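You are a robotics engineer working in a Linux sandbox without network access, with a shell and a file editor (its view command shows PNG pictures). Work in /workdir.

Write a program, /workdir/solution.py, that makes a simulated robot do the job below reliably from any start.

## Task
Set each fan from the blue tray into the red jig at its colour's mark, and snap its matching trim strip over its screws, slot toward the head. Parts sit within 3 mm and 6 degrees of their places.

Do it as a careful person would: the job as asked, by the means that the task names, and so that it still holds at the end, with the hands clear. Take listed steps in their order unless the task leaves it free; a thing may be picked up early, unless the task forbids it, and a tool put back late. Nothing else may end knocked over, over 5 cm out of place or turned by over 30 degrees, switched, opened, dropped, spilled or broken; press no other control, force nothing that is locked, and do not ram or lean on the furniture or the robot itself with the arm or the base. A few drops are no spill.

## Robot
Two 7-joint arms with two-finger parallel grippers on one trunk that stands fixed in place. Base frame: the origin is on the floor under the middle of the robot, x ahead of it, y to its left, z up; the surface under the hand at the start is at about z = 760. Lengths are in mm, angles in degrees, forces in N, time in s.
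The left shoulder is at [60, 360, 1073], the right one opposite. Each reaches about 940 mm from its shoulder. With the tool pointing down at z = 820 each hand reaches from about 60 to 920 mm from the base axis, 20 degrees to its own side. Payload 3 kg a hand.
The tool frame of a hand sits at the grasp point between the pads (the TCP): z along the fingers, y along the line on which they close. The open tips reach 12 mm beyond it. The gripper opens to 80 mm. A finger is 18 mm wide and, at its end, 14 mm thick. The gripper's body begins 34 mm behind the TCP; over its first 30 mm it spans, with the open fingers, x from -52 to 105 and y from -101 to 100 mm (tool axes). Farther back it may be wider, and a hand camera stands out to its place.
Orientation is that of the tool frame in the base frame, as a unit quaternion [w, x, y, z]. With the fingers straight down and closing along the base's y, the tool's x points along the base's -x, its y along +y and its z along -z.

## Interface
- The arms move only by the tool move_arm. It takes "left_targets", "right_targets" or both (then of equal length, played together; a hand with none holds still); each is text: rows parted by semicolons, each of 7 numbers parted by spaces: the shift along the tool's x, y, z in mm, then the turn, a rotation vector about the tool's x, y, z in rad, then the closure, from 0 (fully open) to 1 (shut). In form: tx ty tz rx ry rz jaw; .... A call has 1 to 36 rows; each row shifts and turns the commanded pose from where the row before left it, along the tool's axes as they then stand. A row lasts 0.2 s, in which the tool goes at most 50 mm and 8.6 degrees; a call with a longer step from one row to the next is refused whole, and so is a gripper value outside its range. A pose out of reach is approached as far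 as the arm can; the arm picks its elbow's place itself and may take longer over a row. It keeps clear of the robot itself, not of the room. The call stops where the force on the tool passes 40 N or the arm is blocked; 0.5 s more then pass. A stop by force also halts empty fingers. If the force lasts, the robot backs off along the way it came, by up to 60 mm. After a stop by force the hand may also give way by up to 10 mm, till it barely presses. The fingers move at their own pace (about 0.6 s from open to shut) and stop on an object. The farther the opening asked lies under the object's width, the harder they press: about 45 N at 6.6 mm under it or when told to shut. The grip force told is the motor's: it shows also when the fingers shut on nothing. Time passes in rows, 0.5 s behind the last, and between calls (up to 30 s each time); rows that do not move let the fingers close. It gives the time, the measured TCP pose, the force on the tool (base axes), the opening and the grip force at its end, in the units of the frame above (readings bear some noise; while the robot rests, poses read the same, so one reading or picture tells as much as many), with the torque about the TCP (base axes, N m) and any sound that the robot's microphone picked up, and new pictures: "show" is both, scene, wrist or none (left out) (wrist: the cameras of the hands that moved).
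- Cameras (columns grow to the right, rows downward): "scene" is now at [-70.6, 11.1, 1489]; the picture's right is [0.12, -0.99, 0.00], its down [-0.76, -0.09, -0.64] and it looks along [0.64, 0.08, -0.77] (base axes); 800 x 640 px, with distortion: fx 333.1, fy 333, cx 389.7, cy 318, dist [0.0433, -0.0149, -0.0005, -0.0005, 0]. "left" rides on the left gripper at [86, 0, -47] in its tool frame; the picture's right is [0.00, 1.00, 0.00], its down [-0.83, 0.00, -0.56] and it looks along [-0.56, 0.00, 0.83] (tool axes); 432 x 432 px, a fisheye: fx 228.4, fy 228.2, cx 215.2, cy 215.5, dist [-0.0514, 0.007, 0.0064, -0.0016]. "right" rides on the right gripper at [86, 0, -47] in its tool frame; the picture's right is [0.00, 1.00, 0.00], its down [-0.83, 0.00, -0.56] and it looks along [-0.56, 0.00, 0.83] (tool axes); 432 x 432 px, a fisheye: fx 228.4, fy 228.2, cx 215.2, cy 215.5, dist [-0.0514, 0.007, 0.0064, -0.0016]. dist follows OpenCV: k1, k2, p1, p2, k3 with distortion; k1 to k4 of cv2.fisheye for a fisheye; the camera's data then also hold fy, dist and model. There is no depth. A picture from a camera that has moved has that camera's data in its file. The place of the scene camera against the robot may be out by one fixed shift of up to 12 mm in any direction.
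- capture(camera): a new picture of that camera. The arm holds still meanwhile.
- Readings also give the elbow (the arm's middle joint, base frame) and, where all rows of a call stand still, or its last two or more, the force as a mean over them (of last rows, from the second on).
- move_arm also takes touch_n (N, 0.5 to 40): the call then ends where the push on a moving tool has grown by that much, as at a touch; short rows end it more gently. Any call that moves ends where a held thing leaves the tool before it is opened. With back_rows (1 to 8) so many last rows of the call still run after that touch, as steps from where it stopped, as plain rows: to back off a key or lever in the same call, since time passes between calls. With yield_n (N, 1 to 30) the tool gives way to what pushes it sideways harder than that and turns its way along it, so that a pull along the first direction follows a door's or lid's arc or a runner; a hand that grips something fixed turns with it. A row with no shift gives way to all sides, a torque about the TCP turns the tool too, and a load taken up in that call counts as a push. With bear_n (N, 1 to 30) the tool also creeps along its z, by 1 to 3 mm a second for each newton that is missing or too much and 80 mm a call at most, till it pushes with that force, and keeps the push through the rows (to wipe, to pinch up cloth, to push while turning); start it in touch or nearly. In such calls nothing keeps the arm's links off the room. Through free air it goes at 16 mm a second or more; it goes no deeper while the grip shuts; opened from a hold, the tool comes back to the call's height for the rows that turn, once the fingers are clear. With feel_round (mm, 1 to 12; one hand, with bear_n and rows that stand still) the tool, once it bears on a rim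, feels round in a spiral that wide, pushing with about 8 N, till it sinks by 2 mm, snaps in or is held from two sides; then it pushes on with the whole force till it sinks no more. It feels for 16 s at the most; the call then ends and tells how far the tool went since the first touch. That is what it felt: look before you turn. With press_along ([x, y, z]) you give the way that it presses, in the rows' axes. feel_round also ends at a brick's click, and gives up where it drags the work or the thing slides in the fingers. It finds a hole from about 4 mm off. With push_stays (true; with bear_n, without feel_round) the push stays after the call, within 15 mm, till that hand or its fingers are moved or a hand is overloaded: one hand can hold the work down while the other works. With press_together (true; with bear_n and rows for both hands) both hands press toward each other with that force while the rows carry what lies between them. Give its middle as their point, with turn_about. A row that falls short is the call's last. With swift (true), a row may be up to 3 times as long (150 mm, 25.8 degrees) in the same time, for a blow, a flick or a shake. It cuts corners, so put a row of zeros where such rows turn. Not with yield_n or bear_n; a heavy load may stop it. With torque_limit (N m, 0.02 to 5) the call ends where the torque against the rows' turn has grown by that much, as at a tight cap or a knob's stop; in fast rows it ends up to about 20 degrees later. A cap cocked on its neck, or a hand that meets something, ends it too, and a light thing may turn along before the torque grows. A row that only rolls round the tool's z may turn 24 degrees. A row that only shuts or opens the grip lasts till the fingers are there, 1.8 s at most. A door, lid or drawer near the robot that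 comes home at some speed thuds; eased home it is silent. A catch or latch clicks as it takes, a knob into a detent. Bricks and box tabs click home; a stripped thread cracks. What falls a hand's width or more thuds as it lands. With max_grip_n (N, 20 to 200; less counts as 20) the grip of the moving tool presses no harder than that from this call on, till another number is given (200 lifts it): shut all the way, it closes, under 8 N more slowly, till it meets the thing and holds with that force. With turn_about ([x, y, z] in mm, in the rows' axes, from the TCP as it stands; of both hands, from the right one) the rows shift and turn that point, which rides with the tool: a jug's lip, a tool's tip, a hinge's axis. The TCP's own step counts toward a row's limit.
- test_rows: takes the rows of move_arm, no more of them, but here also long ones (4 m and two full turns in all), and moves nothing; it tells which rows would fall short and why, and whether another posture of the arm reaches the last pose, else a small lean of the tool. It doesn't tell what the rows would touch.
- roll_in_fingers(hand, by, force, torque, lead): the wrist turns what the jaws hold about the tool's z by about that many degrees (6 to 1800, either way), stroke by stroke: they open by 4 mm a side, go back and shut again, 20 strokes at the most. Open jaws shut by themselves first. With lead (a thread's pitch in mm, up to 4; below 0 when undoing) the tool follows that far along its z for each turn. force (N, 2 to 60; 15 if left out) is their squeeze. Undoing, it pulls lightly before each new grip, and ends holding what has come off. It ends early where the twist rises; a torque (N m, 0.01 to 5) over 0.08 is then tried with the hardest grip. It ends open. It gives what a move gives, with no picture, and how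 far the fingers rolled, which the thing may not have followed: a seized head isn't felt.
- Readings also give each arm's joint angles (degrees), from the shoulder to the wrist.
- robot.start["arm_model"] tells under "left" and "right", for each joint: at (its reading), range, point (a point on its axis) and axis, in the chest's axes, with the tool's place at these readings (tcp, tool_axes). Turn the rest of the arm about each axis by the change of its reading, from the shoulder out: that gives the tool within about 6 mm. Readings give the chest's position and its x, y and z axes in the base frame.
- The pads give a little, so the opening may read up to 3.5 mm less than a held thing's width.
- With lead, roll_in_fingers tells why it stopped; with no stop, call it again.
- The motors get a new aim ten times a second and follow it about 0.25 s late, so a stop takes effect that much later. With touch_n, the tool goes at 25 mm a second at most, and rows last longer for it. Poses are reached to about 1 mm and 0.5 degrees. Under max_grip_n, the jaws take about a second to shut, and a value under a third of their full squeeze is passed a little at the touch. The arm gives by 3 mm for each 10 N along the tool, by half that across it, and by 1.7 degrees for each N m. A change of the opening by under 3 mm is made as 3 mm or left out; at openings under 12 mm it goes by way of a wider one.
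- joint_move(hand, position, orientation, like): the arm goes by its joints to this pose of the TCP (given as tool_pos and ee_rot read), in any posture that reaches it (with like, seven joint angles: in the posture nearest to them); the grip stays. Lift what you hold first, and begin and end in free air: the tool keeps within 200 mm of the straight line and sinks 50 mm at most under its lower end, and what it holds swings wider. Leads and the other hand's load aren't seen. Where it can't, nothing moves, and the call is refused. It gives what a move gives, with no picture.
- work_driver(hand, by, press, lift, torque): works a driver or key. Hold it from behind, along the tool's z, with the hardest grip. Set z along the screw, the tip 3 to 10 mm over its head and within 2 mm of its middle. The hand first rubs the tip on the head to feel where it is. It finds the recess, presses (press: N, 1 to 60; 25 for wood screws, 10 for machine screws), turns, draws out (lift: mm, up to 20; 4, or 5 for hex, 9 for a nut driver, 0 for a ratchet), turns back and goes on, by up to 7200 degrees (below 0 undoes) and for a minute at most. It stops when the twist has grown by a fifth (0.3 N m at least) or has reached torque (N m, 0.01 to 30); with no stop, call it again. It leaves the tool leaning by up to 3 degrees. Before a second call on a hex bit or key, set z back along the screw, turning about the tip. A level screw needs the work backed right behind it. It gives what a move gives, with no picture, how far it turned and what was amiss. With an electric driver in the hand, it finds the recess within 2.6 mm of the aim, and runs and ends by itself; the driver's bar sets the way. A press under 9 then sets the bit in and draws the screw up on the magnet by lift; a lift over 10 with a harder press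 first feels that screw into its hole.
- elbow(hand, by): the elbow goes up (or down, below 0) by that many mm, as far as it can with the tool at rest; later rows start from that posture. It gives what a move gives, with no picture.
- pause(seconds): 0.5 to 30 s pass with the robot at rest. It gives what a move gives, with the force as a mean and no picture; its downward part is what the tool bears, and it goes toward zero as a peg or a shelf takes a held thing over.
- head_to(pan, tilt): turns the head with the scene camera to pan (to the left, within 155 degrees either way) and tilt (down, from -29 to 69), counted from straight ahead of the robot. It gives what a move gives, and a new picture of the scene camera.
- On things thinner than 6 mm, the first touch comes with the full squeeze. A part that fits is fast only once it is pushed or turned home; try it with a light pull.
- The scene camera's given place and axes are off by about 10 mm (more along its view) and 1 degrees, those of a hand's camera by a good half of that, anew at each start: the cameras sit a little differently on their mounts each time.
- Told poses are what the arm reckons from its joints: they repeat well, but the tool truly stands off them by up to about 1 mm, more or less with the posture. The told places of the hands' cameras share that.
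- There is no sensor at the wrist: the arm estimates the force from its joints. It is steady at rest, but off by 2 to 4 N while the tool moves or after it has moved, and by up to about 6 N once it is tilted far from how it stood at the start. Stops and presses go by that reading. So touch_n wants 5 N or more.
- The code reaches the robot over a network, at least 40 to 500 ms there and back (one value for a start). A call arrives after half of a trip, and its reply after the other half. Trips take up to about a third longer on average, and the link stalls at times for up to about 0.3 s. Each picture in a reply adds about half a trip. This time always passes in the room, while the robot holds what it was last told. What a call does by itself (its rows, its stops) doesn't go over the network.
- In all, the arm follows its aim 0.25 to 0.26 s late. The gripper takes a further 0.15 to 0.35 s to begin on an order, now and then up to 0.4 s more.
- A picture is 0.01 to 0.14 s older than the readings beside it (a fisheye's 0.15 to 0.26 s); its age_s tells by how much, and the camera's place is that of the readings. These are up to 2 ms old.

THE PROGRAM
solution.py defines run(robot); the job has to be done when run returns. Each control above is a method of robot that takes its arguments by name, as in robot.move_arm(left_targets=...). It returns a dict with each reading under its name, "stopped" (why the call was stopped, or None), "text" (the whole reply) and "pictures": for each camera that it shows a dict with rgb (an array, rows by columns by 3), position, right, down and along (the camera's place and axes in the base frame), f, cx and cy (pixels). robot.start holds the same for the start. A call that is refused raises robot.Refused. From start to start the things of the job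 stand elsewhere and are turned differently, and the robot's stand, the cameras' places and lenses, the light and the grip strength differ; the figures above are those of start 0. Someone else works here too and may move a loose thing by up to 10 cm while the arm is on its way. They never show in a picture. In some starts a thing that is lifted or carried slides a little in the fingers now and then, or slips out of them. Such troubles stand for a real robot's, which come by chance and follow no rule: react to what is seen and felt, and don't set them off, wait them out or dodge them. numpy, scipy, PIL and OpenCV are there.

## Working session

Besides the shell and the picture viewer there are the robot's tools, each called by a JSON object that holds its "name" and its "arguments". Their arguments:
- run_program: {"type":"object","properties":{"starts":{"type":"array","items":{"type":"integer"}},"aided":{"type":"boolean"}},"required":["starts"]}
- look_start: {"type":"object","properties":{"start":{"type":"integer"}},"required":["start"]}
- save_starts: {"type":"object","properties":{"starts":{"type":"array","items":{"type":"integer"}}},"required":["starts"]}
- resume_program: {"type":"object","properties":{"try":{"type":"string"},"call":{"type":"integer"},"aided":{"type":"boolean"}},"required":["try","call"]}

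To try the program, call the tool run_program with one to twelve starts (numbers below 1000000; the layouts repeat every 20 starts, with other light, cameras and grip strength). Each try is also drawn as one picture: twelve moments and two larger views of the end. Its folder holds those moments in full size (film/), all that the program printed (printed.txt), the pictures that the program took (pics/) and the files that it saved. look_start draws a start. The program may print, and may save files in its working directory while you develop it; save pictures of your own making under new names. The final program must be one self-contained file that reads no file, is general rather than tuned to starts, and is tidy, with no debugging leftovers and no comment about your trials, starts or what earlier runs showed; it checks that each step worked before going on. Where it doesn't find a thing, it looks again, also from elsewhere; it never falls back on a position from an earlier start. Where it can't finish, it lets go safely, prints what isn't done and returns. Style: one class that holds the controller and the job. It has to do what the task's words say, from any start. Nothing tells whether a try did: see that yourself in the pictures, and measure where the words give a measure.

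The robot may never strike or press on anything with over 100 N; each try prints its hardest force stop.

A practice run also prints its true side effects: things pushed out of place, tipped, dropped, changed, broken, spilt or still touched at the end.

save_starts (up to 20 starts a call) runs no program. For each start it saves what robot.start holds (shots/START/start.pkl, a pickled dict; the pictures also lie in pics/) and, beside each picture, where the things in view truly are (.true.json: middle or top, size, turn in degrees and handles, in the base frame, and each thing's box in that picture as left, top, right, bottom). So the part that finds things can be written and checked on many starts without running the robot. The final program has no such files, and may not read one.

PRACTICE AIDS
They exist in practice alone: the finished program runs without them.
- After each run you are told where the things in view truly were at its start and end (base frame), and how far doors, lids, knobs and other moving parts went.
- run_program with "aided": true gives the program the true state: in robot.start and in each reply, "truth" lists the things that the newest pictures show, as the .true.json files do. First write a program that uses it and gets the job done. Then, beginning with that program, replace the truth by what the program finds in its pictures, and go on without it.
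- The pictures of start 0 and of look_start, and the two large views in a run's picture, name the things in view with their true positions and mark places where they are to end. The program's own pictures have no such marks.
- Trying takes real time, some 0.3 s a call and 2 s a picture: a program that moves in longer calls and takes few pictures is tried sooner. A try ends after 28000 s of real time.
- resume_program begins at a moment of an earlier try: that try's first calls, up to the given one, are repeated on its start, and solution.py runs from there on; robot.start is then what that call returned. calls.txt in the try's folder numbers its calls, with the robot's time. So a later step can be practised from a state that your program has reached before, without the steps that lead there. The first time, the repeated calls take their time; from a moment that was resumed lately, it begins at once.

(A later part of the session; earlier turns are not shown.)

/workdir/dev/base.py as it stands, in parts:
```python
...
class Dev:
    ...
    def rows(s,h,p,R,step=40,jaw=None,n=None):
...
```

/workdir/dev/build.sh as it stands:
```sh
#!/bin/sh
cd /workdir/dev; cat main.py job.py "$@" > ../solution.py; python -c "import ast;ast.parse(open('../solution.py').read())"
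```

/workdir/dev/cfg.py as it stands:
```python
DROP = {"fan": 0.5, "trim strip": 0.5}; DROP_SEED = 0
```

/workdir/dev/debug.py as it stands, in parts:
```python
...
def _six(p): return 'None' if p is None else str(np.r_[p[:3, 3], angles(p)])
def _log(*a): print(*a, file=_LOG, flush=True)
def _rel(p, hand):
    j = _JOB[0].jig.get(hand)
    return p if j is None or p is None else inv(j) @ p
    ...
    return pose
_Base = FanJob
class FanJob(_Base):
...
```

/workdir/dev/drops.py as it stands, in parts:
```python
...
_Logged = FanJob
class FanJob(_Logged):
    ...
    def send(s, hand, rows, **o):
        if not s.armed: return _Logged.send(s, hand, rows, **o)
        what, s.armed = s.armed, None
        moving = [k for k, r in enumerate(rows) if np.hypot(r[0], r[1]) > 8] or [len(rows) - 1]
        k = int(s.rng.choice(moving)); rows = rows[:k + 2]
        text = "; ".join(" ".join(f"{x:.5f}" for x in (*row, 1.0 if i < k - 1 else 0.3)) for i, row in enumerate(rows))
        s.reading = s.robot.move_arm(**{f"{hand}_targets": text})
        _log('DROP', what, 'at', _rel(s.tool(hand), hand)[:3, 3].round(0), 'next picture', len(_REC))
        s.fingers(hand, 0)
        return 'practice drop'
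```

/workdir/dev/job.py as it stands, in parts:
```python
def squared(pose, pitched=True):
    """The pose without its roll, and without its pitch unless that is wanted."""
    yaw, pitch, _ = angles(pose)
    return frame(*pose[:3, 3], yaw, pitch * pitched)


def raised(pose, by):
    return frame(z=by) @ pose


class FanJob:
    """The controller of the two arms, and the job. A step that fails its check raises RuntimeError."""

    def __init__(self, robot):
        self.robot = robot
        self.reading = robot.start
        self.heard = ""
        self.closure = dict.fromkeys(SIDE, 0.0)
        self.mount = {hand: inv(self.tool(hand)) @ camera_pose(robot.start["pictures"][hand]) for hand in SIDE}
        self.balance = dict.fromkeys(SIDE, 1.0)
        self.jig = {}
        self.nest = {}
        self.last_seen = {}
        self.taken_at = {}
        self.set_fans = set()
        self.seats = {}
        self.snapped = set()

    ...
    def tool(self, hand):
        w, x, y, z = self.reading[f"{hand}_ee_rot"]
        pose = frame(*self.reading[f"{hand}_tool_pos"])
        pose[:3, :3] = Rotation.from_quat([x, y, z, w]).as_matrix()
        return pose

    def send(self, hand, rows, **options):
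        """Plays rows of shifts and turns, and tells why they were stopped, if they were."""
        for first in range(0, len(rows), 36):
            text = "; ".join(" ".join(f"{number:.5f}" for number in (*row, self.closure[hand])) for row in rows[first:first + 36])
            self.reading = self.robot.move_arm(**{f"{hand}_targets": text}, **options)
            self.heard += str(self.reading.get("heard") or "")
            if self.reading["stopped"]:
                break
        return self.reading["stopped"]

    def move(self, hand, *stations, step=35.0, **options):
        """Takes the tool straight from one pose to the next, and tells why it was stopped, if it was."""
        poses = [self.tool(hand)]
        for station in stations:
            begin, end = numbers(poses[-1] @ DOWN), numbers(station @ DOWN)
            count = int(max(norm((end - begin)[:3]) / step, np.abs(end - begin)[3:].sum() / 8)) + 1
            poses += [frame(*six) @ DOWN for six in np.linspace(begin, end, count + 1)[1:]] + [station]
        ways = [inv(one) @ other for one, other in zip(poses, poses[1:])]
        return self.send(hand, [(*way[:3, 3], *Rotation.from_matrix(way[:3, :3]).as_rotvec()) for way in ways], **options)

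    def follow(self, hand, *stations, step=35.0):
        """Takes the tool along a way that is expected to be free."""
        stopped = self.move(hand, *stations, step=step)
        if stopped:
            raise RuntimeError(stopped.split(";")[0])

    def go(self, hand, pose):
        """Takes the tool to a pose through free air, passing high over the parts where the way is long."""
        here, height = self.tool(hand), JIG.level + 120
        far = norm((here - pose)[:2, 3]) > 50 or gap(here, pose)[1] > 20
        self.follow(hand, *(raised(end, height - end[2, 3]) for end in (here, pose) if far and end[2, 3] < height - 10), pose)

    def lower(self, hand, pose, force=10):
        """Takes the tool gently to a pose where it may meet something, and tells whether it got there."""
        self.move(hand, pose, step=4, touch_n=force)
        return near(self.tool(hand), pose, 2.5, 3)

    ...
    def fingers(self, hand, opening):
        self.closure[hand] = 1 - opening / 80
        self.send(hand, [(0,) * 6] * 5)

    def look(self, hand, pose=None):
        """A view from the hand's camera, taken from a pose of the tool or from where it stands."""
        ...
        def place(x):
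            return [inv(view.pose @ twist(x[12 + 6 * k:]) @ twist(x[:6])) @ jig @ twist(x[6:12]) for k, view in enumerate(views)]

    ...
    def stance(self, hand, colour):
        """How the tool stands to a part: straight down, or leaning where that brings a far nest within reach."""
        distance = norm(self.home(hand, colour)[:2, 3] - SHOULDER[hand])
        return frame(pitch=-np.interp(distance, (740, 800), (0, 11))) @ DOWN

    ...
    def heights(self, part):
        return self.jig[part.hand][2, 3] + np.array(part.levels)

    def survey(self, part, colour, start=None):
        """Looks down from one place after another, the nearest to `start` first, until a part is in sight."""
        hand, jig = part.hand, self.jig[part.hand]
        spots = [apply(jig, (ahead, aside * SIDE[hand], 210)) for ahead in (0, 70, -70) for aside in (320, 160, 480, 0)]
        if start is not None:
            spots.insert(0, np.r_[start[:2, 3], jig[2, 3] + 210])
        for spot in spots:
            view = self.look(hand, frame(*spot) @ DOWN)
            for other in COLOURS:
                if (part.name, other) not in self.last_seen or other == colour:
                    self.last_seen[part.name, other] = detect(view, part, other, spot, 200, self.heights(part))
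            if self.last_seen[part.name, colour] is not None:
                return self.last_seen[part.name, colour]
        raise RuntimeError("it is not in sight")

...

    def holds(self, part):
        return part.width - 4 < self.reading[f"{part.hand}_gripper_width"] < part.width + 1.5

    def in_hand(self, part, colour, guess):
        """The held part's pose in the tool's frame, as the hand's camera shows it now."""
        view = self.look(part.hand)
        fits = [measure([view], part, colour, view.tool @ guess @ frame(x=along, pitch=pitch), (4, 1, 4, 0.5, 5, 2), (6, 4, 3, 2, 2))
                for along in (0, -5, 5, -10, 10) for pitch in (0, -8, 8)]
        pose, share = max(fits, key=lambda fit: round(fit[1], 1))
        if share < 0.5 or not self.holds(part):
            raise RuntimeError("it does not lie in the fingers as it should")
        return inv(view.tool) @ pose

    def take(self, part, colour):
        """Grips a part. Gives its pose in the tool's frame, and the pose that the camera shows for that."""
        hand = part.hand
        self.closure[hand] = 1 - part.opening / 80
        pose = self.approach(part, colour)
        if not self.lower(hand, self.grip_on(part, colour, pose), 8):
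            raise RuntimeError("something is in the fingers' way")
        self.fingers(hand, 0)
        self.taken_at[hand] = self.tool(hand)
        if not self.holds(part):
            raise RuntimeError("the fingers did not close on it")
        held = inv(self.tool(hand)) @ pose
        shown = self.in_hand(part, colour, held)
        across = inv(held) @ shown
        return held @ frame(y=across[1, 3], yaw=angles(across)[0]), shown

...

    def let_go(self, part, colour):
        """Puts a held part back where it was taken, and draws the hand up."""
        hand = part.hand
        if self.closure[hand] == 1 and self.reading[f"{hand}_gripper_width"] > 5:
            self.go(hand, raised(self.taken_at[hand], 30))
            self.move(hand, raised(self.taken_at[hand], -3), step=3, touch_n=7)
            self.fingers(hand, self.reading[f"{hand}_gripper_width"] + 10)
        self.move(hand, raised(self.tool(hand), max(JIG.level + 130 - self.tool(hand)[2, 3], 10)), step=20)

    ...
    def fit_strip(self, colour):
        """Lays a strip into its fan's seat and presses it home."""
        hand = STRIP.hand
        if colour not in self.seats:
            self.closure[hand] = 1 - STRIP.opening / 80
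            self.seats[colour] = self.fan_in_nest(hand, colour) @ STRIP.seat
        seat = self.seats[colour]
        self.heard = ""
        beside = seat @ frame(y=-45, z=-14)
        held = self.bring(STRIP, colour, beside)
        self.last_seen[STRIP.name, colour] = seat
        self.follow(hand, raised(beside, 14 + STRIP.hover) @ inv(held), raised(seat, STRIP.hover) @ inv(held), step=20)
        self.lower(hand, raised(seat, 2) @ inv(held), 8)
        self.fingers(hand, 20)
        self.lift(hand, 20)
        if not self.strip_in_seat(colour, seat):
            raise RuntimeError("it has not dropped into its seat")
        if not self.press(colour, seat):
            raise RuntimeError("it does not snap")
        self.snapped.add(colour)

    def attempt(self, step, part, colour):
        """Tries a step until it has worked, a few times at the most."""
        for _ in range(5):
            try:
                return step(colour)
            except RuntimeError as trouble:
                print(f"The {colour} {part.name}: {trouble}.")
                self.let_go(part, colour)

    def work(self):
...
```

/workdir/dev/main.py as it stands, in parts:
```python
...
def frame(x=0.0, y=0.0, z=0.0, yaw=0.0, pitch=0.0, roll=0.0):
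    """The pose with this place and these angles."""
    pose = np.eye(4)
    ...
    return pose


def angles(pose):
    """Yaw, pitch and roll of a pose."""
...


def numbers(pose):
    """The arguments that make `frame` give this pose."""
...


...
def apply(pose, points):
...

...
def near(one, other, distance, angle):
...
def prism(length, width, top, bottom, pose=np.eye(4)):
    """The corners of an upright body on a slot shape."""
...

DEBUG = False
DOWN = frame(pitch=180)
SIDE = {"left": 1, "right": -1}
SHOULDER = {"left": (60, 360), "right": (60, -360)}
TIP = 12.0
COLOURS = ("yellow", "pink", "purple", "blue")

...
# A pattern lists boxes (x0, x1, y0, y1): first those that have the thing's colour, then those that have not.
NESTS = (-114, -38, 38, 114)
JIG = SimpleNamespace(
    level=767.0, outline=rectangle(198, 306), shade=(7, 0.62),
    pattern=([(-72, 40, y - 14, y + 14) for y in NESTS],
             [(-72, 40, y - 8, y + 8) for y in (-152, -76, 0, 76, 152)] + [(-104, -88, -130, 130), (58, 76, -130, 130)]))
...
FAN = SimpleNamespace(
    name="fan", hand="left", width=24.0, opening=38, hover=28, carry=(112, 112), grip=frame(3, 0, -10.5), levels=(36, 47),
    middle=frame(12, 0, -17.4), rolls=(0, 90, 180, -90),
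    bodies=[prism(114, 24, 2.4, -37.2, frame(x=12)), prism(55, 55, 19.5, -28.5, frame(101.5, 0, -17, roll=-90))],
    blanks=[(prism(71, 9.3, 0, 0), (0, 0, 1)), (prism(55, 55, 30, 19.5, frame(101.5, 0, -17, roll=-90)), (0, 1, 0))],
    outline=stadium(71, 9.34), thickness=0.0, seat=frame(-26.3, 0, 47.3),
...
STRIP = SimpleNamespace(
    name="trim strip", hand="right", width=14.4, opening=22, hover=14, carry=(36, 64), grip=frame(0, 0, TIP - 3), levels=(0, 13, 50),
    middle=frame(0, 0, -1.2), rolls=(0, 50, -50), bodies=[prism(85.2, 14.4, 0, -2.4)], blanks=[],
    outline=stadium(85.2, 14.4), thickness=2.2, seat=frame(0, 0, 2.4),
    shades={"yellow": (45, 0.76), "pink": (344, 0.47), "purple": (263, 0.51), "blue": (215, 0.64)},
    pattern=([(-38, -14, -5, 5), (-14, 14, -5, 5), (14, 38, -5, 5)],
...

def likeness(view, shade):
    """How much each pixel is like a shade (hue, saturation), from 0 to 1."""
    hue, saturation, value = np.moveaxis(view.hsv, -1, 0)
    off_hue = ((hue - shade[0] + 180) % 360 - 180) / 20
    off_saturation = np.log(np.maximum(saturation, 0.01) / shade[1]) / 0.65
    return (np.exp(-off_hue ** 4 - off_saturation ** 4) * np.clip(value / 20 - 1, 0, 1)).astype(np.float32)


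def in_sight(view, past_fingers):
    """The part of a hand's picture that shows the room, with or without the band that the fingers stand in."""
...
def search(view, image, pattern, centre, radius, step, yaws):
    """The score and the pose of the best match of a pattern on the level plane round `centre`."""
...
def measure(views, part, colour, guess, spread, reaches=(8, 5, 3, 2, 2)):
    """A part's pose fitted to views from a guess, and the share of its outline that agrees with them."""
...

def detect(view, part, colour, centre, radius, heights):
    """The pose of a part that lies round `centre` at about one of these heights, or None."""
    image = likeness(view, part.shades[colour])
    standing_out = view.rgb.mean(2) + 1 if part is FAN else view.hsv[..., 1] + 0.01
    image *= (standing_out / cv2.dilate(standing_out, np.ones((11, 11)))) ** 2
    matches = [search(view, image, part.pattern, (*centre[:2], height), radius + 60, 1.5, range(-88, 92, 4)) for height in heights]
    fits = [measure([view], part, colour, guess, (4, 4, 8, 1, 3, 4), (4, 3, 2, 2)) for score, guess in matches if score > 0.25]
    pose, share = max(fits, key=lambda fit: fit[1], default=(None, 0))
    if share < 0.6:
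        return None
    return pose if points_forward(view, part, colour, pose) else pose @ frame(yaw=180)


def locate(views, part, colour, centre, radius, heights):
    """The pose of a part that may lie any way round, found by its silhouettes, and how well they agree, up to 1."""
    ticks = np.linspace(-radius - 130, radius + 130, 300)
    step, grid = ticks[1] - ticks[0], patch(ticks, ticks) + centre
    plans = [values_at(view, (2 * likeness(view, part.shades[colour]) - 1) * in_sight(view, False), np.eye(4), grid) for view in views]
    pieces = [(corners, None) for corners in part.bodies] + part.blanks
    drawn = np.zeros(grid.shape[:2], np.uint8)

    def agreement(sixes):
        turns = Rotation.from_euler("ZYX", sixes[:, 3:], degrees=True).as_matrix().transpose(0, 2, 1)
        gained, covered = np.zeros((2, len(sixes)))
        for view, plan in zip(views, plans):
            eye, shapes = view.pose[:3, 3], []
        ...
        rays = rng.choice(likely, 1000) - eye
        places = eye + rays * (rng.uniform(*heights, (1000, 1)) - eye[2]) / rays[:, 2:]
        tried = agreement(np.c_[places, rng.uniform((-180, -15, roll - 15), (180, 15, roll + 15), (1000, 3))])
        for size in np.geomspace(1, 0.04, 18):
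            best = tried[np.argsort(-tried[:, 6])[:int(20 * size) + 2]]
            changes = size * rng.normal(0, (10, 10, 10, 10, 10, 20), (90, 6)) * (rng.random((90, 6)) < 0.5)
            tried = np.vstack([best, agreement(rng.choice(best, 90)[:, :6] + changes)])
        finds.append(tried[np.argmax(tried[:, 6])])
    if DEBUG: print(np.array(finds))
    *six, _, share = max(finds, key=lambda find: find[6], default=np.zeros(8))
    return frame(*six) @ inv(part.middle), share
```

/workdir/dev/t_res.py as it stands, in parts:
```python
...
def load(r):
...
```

```bash
cd /workdir/dev; cat t_loc.py; echo ------; cat t_res.py; echo ------; cat landed.py; echo -----; cat show.py; echo ----; cat state.py; ls ../runs | tail -30; python - <<'E'
import pickle,glob
s=pickle.load(open(sorted(glob.glob('/workdir/shots/*/start.pkl'))[0],'rb'))
for h in ('left','right'):
    m=s['arm_model'][h]
    print(h,[ (j['at'],j['range']) for j in m['joints']] if 'joints' in m else m)
E
```

```text
from t_res import *
import time
def views(r,idx):
    R=pickle.load(open(f'../runs/{r}/log.pkl','rb'));out=[]
    for i in idx:
        x=R[i];v=make_view(x['pic'],x['pose'],x['balance']);v.jig=x['jig'];v.tool=x['tool'];out.append(v)
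    return out
def paint(v,pose,part,k=1.5,size=130):
    U=[pixels(v,apply(inv(v.pose)@pose,P)) for P in part.bodies+[b[0] for b in part.blanks]]
    c=np.clip(np.vstack(U).mean(0).astype(int),size,432-size)
    im=cv2.resize(np.clip(v.rgb,0,255).astype(np.uint8)[c[1]-size:c[1]+size,c[0]-size*2//3:c[0]+size*2//3],None,fx=k,fy=k)
    for n,u in enumerate(U): cv2.polylines(im,[cv2.convexHull(((u-c+[size*2//3,size]+.5)*k-.5).round().astype(np.int32))],True,(0,255,0) if n<len(part.bodies) else (255,0,0))
    return im
if __name__=='__main__':
    ims=[]
    for r,idx,c,ctr in [('012_start41',(14,16,17),'pink',(0,186)),('012_start41',(82,83,84),'yellow',(0,35)),('012_start43',(14,16,17),'pink',(0,235)),('012_start45',(67,68,69),'blue',(0,157)),('012_start45',(200,201,202),'purple',(0,154)),('012_start43',(82,85,87),'yellow',(0,-38)),('012_start40',(63,64,65),'purple',(0,-42)),('011_start26',(10,11),'pink',(0,290))]:
        V=views(r,idx);J=V[0].jig;t=time.time()
        p,s=locate(V,FAN,c,apply(J,(*ctr,30)),130,J[2,3]+np.array([10,80]))
        print(r,c,[(inv(J)@v.tool)[:3,3].round().tolist() for v in V],six(inv(J)@p),round(s,2),round(time.time()-t,1))
        ims+=[paint(v,p,FAN) for v in V[:2]]
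    sheet(ims,8,scale=0.92)
------
import pickle,glob,sys
from main import *
from sheet import sheet
np.set_printoptions(precision=2,suppress=True,linewidth=200)
def load(r):
    R=pickle.load(open(glob.glob(f'../runs/{r}/log.pkl')[0],'rb'))
    V=[]
    for n,x in enumerate(R):
        v=make_view(x['pic'],x['pose'],x['balance']);v.tool=x['tool'];v.who=x['who'];v.jig=x['jig'];v.n=n;v.hand=x['hand'];v.truth=x['truth'];V.append(v)
    return V
def six(p): return np.r_[p[:3,3],angles(p)]
def over(v,pose,part,colour,box=None,k=4):
    e=part_edge(v,pose,part,colour);uv=pixels(v,apply(inv(v.pose)@pose,e.points))
    x0,y0=np.maximum(uv.min(0).astype(int)-14,0);x1,y1=uv.max(0).astype(int)+14
    out=[]
    for im in (255*(np.clip(v.rgb,0,255)/255)**.7,np.dstack([(e.image-e.image[y0:y1,x0:x1].min())/np.ptp(e.image[y0:y1,x0:x1])*255]*3)):
        im=cv2.resize(np.clip(im[y0:y1,x0:x1],0,255).astype(np.uint8),None,fx=k,fy=k,interpolation=cv2.INTER_CUBIC)
        for p in uv: cv2.circle(im,tuple(np.round((p-[x0,y0]+.5)*k-.5).astype(int).tolist()),1,(0,255,0),-1)
        out.append(im)
    return np.hstack(out)
if __name__=='__main__':
    V=load('007_start2');J=V[60].jig
    P=J@frame(-7.6,-253,13.3)
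    held=inv(V[62].tool)@P
    ims=[over(V[i],P,STRIP,'pink') for i in (60,61,62)]+[over(V[i],V[i].tool@held,STRIP,'pink') for i in (63,64,65)]
    ims+=[over(V[i],J@frame(-26,-114.2,50.5),STRIP,'purple',k=3) for i in (76,77)]
    sheet(ims,4)
------
import sys,pickle,glob,re
from sheet import *
ims=[];lab=[]
off=int(sys.argv[3]) if len(sys.argv)>3 else 0
for d in sorted(glob.glob(f'../runs/{sys.argv[1]}')):
    R=pickle.load(open(d+'/log.pkl','rb'))
    for l in open(d+'/log.txt'):
        m=re.match(r"DROP \('([\w ]+)', '(\w+)'\) at \[(.*)\] next picture (\d+)",l)
        if m and sys.argv[2] in m[1]:
            i=int(m[4])+off;x=R[i]
            ims.append((255*(np.clip(x['pic']['rgb']*x['balance'],0,255)/255)**0.8)[:300,40:400]);lab.append(f"{d[-6:]} {i} {m[2]} y={m[3].split()[1]}")
sheet(ims,5,lab,float(sys.argv[4]) if len(sys.argv)>4 else 1.05)
-----
import sys,pickle,glob
from sheet import *
R=pickle.load(open(glob.glob('../runs/'+sys.argv[1]+'/log.pkl')[0],'rb'))
idx=[]
for a in sys.argv[2].split(','):
    if '-' in a: x,y=a.split('-');idx+=list(range(int(x),min(int(y)+1,len(R))))
    else: idx.append(int(a))
sc=float(sys.argv[3]) if len(sys.argv)>3 else 0.7
sheet([255*(np.clip(R[i]['pic']['rgb']*R[i]['balance'],0,255)/255)**0.8 for i in idx],min(len(idx),int(1900/(432*sc))),[f"{i} {R[i]['who'][5:35]}" for i in idx],sc)
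----
# usage: state.py run  -> prints python that restores the calibration of that run
import sys,pickle,glob,numpy as np
R=pickle.load(open(glob.glob(f'../runs/{sys.argv[1]}/log.pkl')[0],'rb'))
S={}
for x in R: S[x['hand']]=dict(mount=(np.linalg.inv(x['tool'])@x['pose']).tolist(),jig=x['jig'].tolist(),balance=np.asarray(x['balance']).tolist())
print('_STATE =',S)
print('''
def _resume(robot):
    robot.start.setdefault("pictures", {})
    for h in SIDE: robot.start["pictures"].setdefault(h, dict(position=[0,0,0], right=[1,0,0], down=[0,1,0], along=[0,0,1]))
    j = FanJob(robot)
    for h, s in _STATE.items():
        j.mount[h] = np.array(s["mount"]); j.jig[h] = np.array(s["jig"]); j.balance[h] = np.array(s["balance"])
        j.closure[h] = float(np.clip(1 - robot.start[h + "_gripper_width"] / 80, 0, 1))
    j.nest = dict(zip(("purple", "yellow", "blue", "pink"), NESTS))
    return j
''')
002_start13
003_start0
004_start0
005_start0
006_start11
006_start13
006_start17
006_start2
006_start6
006_start9
007_start0
007_start2
008_start0
009_start2
009_start21
009_start23
009_start24
009_start25
009_start26
009_start27
009_start28
010_start21
011_start24
011_start26
012_start40
012_start41
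012_start42
012_start43
012_start44
012_start45
left {'at': [5.87, -6.83, 6.54, 124.26, 0.82, 62.59, 11.93], 'range': [[-164.0, 164.0], [-99.0, 99.0], [-164.0, 164.0], [6.0, 174.0], [-164.0, 164.0], [-33.0, 179.0], [-209.0, 119.0]], 'point': [[60.0, 360.0, 0.0], [60.0, 360.0, 0.0], [22.6, 363.8, 313.8], [102.6, 346.2, 323.5], [472.9, 266.5, 219.5], [472.9, 266.5, 219.5], [558.9, 248.3, 112.4]], 'axis': [[0.0, 0.0, -1.0], [0.1023, 0.9948, 0.0], [0.1183, -0.0122, -0.9929], [0.2141, 0.9767, 0.0135], [-0.868, 0.1838, 0.4614], [0.2077, 0.9782, 0.0009], [0.001, -0.0011, 1.0]], 'slides': [False, False, False, False, False, False, False], 'tcp': [558.8, 248.4, 12.4], 'tool_axes': [[-1.0, 0.0009, 0.001], [0.0009, 1.0, 0.0011], [-0.001, 0.0011, -1.0]]}
right {'at': [10.71, -9.42, 5.53, 129.01, 1.04, 60.42, 15.68], 'range': [[-164.0, 164.0], [-99.0, 99.0], [-164.0, 164.0], [6.0, 174.0], [-164.0, 164.0], [-33.0, 179.0], [-209.0, 119.0]], 'point': [[60.0, -360.0, 0.0], [60.0, -360.0, 0.0], [9.2, -369.6, 311.7], [87.3, -346.7, 325.2], [447.6, -244.2, 207.0], [447.6, -244.2, 207.0], [532.2, -220.5, 99.9]], 'axis': [[0.0, 0.0, 1.0], [-0.1859, 0.9826, 0.0], [-0.1607, -0.0304, 0.9865], [-0.2785, 0.9603, -0.0158], [0.8369, 0.2346, -0.4945], [-0.2699, 0.9629, 0.0], [-0.0009, -0.0003, -1.0]], 'slides': [False, False, False, False, False, False, False], 'tcp': [532.1, -220.5, -0.1], 'tool_axes': [[-1.0, 0.0004, 0.0009], [0.0004, 1.0, -0.0003], [-0.0009, -0.0003, -1.0]]}
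```

```bash
cd /workdir/dev; cp main.py main_v2.py; cp job.py job_v2.py; python - <<'E'
import re
m=open('main.py').read()
m=m.replace('DEBUG = False\n','').replace('    if DEBUG: print(np.array(finds))\n','')
m=m.replace('''    name="fan", hand="left", width=24.0, opening=38, hover=28, carry=(112, 112), grip=frame(3, 0, -10.5), levels=(36, 47),
    middle=frame(12, 0, -17.4), rolls=(0, 90, 180, -90),
''','''    name="fan", hand="left", section=(24.0, 39.6), opening=38, hover=28, carry=(112, 112), grip=frame(3, 0, -10.5), levels=(36, 47),
    middle=frame(12, 0, -17.4), centre=(42, 0, -17), rolls=(0, 90, 180, -90), tints=(1.0, 0.5), bite=20, holds=(0, 36, -34), clear=(-5, 720),
''')
m=m.replace('''    name="trim strip", hand="right", width=14.4, opening=22, hover=14, carry=(36, 64), grip=frame(0, 0, TIP - 3), levels=(0, 13, 50),
    middle=frame(0, 0, -1.2), rolls=(0, 50, -50), bodies=[prism(85.2, 14.4, 0, -2.4)], blanks=[],
''','''    name="trim strip", hand="right", section=(14.4, 2.4), opening=22, hover=14, carry=(36, 68), grip=frame(0, 0, TIP - 3), levels=(0, 13, 50),
    middle=frame(0, 0, -1.2), centre=(0, 0, 0), rolls=(0, 50, -50), tints=(0.22, 0.65), bite=4, holds=(0, 28, -28), clear=(110, -275),
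    bodies=[prism(85.2, 14.4, 0, -2.4)], blanks=[],
''')
m=m.replace('''def likeness(view, shade):
    """How much each pixel is like a shade (hue, saturation), from 0 to 1."""
    hue, saturation, value = np.moveaxis(view.hsv, -1, 0)
    off_hue = ((hue - shade[0] + 180) % 360 - 180) / 20
    off_saturation = np.log(np.maximum(saturation, 0.01) / shade[1]) / 0.65
''','''def likeness(view, shade, tints=(0.65, 0.65)):
    """How much each pixel is like a shade (hue, saturation), from 0 to 1; `tints` is how much paler and deeper it may be."""
    hue, saturation, value = np.moveaxis(view.hsv, -1, 0)
    off_hue = ((hue - shade[0] + 180) % 360 - 180) / 20
    deeper = np.log(np.maximum(saturation, 0.01) / shade[1])
    off_saturation = deeper / np.where(deeper < 0, *tints)
''')
m=m.replace('(2 * likeness(view, part.shades[colour]) - 1) * in_sight(view, False), np.eye(4), grid) for view in views]','(2 * likeness(view, part.shades[colour], part.tints) - 1) * in_sight(view, False), np.eye(4), grid)\n             for view in views]')
m=m.replace('''def detect(view, part, colour, centre, radius, heights):
    """The pose of a part that lies round `centre` at about one of these heights, or None."""
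''','''def detect(view, part, colour, expected, radius, heights):
    """The pose of a part that lies as expected, or upright within the radius at about one of these heights; else None."""
''')
m=m.replace('''    matches = [search(view, image, part.pattern, (*centre[:2], height), radius + 60, 1.5, range(-88, 92, 4)) for height in heights]
    fits = [measure([view], part, colour, guess, (4, 4, 8, 1, 3, 4), (4, 3, 2, 2)) for score, guess in matches if score > 0.25]
    pose, share = max(fits, key=lambda fit: fit[1], default=(None, 0))
''','''    matches = [search(view, image, part.pattern, (*expected[:2, 3], height), radius + 60, 1.5, range(-88, 92, 4)) for height in heights]
    fits = [measure([view], part, colour, guess, (4, 4, 8, 1, 3, 4), (4, 3, 2, 2)) for score, guess in matches if score > 0.25]
    pose, share = max(fits + [measure([view], part, colour, expected, (4, 4, 4, 8, 3, 4))], key=lambda fit: fit[1])
''')
open('main.py','w').write(m)

j=open('job.py').read()
j=j.replace('''        self.taken_at = {}
''','''        self.tried = []
        self.taken_at = {}
''')
j=j.replace('''            begin, end = numbers(poses[-1] @ DOWN), numbers(station @ DOWN)
''','''            begin, end = numbers(poses[-1] @ DOWN), numbers(station @ DOWN)
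            begin[3], end[3] = wrist_yaw(hand, begin[3]), wrist_yaw(hand, end[3])
''')
j=j.replace('''class FanJob:''','''def wrist_yaw(hand, yaw):
    """A yaw as the wrist gets there, within half a turn of the middle of its range."""
    return (yaw - MIDDLE_YAW[hand] + 180) % 360 - 180 + MIDDLE_YAW[hand]


def way_round(hand, pose):
    """No turn, or half a turn where gripping along the pose's x would bring the wrist near its stops."""
    return frame(yaw=180 * (abs(wrist_yaw(hand, angles(pose)[0]) - MIDDLE_YAW[hand]) > 115))


class FanJob:''')
a=j.index('    def survey(');b=j.index('    def holds(')
j=j[:a]+'''    def places(self, part, colour):
        """Where to look for a part: where it was last seen, then all over the table from its hand's side."""
        jig, side = self.jig[part.hand], SIDE[part.hand]
        known = [self.last_seen[part.name, colour]] if (part.name, colour) in self.last_seen else []
        return known + [jig @ frame(ahead, aside * side) for aside in (320, 110, 530, -100) for ahead in (0, 170)]

    def look_down(self, hand, place, ahead, aside, height):
        return self.look(hand, frame(place[0] + ahead, place[1] + aside, self.jig[hand][2, 3] + height) @ DOWN)

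    def survey(self, part, colour):
        """The pose of a part that lies upright about where it is expected."""
        expected = self.places(part, colour)[0]
        pose = detect(self.look_down(part.hand, expected[:3, 3], 0, 0, 210), part, colour, expected, 200, self.heights(part))
        if pose is None:
            raise RuntimeError("it does not lie upright where it was expected")
        return pose

    def find(self, part, colour):
        """The pose of a part, wherever and however it lies."""
        hand, level = part.hand, self.jig[part.hand][2, 3]
        for pose in self.places(part, colour):
            for height, radius in ((200, 150), (135, 50)):
                centre = np.r_[apply(pose, part.centre)[:2], level + 25]
                views = [self.look_down(hand, centre, ahead, aside, height) for ahead, aside in ((25, -75), (80, 0), (25, 75))]
                pose, share = locate(views, part, colour, centre, radius, (level - 5, level + 80))
                if share < 0.4:
                    break
            if share > 0.6:
                self.last_seen[part.name, colour] = pose
                return pose
        raise RuntimeError("it is not in sight")

    def grip_on(self, part, colour, pose):
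        """The tool's pose for gripping an upright part."""
        return squared(pose) @ part.grip @ self.stance(part.hand, colour) @ way_round(part.hand, pose)

    def approach(self, part, colour, expected):
        """Brings the open fingers close over a part, and gives its pose as measured from there."""
        hand = part.hand
        spot = self.grip_on(part, colour, squared(expected, pitched=False)) @ frame(x=-35)
        above = self.look(hand, raised(spot, max(70, JIG.level + 85 - spot[2, 3])))
        pose = detect(above, part, colour, expected, 110, [expected[2, 3], *self.heights(part)])
        self.last_seen[part.name, colour] = expected if pose is None else pose
        if pose is None or not near(squared(expected, pitched=False), squared(pose, pitched=False), 25, 15):
            raise RuntimeError("it is no longer where it was seen")
        close = raised(self.grip_on(part, colour, pose), part.hover)
        self.follow(hand, raised(close, 50))
        self.lower(hand, close)
        pose, share = measure([above, self.look(hand)], part, colour, pose, (3, 3, 5, 4, 4, 3))
        if share < 0.7:
            raise RuntimeError("its place could not be measured")
        return pose

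'''+j[b:]
j=j.replace('''        return part.width - 4 < self.reading[f"{part.hand}_gripper_width"] < part.width + 1.5''','''        return -4 < self.reading[f"{part.hand}_gripper_width"] - part.section[0] < 1.5''')
a=j.index('    def take(');b=j.index('    def let_go(')
j=j[:a]+'''    def take(self, part, colour, expected):
        """Grips an upright part. Gives its pose in the tool's frame, and the pose that the camera shows for that."""
        hand = part.hand
        self.tried.append(expected)
        self.closure[hand] = 1 - part.opening / 80
        pose = self.approach(part, colour, expected)
        if not self.lower(hand, self.grip_on(part, colour, pose), 8):
            raise RuntimeError("something is in the fingers' way")
        self.fingers(hand, 0)
        self.taken_at[hand] = self.tool(hand)
        if not self.holds(part):
            raise RuntimeError("the fingers did not close on it")
        held = inv(self.tool(hand)) @ squared(pose)
        shown = self.in_hand(part, colour, held)
        across = inv(held) @ shown
        return held @ frame(y=across[1, 3], yaw=angles(across)[0]), shown

    def grab(self, part, pose, width, height):
        """Grips a part wherever there is room for the fingers; `pose` is at its middle, with z about upward."""
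        hand = part.hand
        self.closure[hand] = 1 - (width + 12) / 80
        for along in part.holds:
            grip = pose @ frame(along, 0, height / 2 + TIP - part.bite) @ way_round(hand, pose) @ DOWN
            self.go(hand, grip @ frame(z=-60))
            self.lower(hand, grip)
            if near(self.tool(hand), grip, part.bite / 2, 5):
                self.fingers(hand, 0)
                self.taken_at[hand] = self.tool(hand)
                if self.reading[f"{hand}_gripper_width"] > width - 6:
                    return inv(self.tool(hand)) @ pose
                self.fingers(hand, width + 12)
            self.follow(hand, grip @ frame(z=-60))
        raise RuntimeError("there is no room for the fingers beside it")

    def clear_away(self, part, colour, pose):
        """Puts a part on a clear place; one that lies on its side is tipped so far that it settles upright."""
        hand = part.hand
        quarters = round(angles(pose)[2] / 90) if part is FAN else 0
        lying = numbers(pose @ part.middle @ frame(roll=-90 * quarters))
        lying[4:] = np.clip(lying[4:], -22, 22)
        held = self.grab(part, frame(*lying), *np.roll(part.section, quarters))
        tipped = np.sign(quarters)
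        goal = self.jig[hand] @ frame(*part.clear, 0, 90 * (tipped or -SIDE[hand]), 15 * abs(tipped), -58 * tipped) @ inv(held)
        try:
            self.move(hand, raised(self.tool(hand), 40), step=4, touch_n=20)
            self.go(hand, raised(goal, 120))
            self.lower(hand, raised(goal, 72 if tipped else -15))
        finally:
            self.last_seen[part.name, colour] = self.tool(hand) @ held @ inv(part.middle)
        self.fingers(hand, 80 if tipped else part.opening)
        self.follow(hand, self.tool(hand) @ frame(z=-70))
        self.tried.clear()

    def lay_out(self, part, colour):
        """Finds a part that could not be taken, moves it until it lies well, and gives its pose."""
        for _ in range(4):
            pose = self.find(part, colour)
            if np.abs(angles(pose)[1:]).max() < 18 and not any(near(pose, tried, 10, 20) for tried in self.tried):
                return pose
            self.clear_away(part, colour, pose)
        raise RuntimeError("it does not come to lie upright")

    def carry(self, part, held, goal):
        """Carries a held part to a pose, end first and low along the row of nests, so that it cannot fall far."""
        hand, jig = part.hand, self.jig[part.hand]
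        here, there = (inv(jig) @ pose for pose in (self.tool(hand) @ held, goal))
        rise = min((self.nest[colour] for colour in self.set_fans), default=NESTS[0]) - 62
        low = max(part.carry[bool(here[1, 3] > rise)], here[2, 3] + 22)
        high = max(part.carry[1], low)
        stations = [raised(here, low - here[2, 3])]
        if abs(here[1, 3] - there[1, 3]) > 62:
            yaw = -90 * SIDE[hand] + 180 * (held[0, 0] > 0)
            rise = np.clip(rise, *sorted((here[1, 3], there[1, 3])))
            stations += [frame(LANE, y, z, yaw) for y, z in ((here[1, 3], low), (rise, low), (rise, high), (there[1, 3], high))]
        stations += [raised(there, high - there[2, 3]), there]
        self.follow(hand, *(jig @ station @ inv(held) for station in stations), step=25)

    def bring(self, part, colour, goal):
        """Takes a part and carries it to a pose. Gives its pose in the tool's frame, after any slide on the way."""
        hand = part.hand
        try:
            held, shown = self.take(part, colour, self.survey(part, colour))
        except RuntimeError as trouble:
            self.let_go(part, colour, trouble)
            held, shown = self.take(part, colour, self.lay_out(part, colour))
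        self.tried.clear()
        try:
            self.carry(part, held, goal)
            now = self.in_hand(part, colour, shown)
        finally:
            self.last_seen[part.name, colour] = self.tool(hand) @ held
        before, after = (apply(inv(self.mount[hand]) @ pose, part.outline[0]) for pose in (shown, now))
        swing = norm(np.cross(before, after), axis=1) / (norm(before, axis=1) * norm(after, axis=1))
        return held @ inv(shown) @ now if np.degrees(swing.max()) > 0.6 else held

'''+j[b:]
j=j.replace('''    def let_go(self, part, colour):
        """Puts a held part back where it was taken, and draws the hand up."""
        hand = part.hand
''','''    def let_go(self, part, colour, trouble):
        """Tells of a trouble, puts a held part back where it was taken, and draws the hand up."""
        print(f"The {colour} {part.name}: {trouble}.")
        hand = part.hand
''')
j=j.replace('''                print(f"The {colour} {part.name}: {trouble}.")
                self.let_go(part, colour)
''','''                self.let_go(part, colour, trouble)
''')
j=j.replace('''        beside = seat @ frame(y=-45, z=-14)
        held = self.bring(STRIP, colour, beside)
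        self.last_seen[STRIP.name, colour] = seat
        self.follow(hand, raised(beside, 14 + STRIP.hover) @ inv(held), raised(seat, STRIP.hover) @ inv(held), step=20)
''','''        held = self.bring(STRIP, colour, raised(seat, STRIP.hover))
        self.follow(hand, raised(seat, STRIP.hover) @ inv(held))
''')
j=j.replace('''        pose, share = max(fits, key=lambda fit: round(fit[1], 1))
''','''        pose, share = next(fit for fit in fits if fit[1] > max(share for _, share in fits) - 0.08)
''')
open('job.py','w').write(j)
m=open('main.py').read()
m=m.replace('''TIP = 12.0
''','''MIDDLE_YAW = {"left": -50, "right": 50}
TIP = 12.0
''').replace('''NESTS = (-114, -38, 38, 114)
''','''NESTS = (-114, -38, 38, 114)
LANE = -16.0
''')
open('main.py','w').write(m)

d=open('debug.py').read()
d=d.replace("_Base = FanJob","""_locate = locate
def locate(views, part, colour, centre, radius, heights):
    pose, share = _locate(views, part, colour, centre, radius, heights)
    _log('  locate', part.name[-5:], colour, [v.n for v in views], 'round', apply(inv(_JOB[0].jig[part.hand]), centre).round(), radius, _six(_rel(pose, part.hand)), round(share, 2))
    return pose, share
_print = print
def print(*a, **k):
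    if 'file' in k: return _print(*a, **k)
    _print('SAY', *a, file=_LOG, flush=True)
    if not str(a[0]).startswith('The '): _print(*a)
_Base = FanJob""")
open('debug.py','w').write(d)
d=open('drops.py').read()
d=d.replace("moving = [k for k, r in enumerate(rows) if np.hypot(r[0], r[1]) > 8] or [len(rows) - 1]","moving = [k for k, r in enumerate(rows) if k > 2 and (norm(r[:3]) > 4 or norm(r[3:]) > 0.02)] or [len(rows) - 1]")
d=d.replace("""        text = "; ".join(""","""        if len(rows) > 30:
            _Logged.send(s, hand, rows[:-8], **o); k -= len(rows) - 8; rows = rows[-8:]
        text = "; ".join(""")
d=d.replace("""'at', _rel(s.tool(hand), hand)[:3, 3].round(0), 'next""","""'at', np.r_[_rel(s.tool(hand), hand)[:3, 3], angles(s.tool(hand) @ DOWN)[0]].round(0), 'next""")
open('drops.py','w').write(d)
E
echo 'DROP = {"fan": 0.5, "trim strip": 0.5}; DROP_SEED = 1' > cfg.py; ./build.sh debug.py cfg.py drops.py
```

```text
(no output)
```

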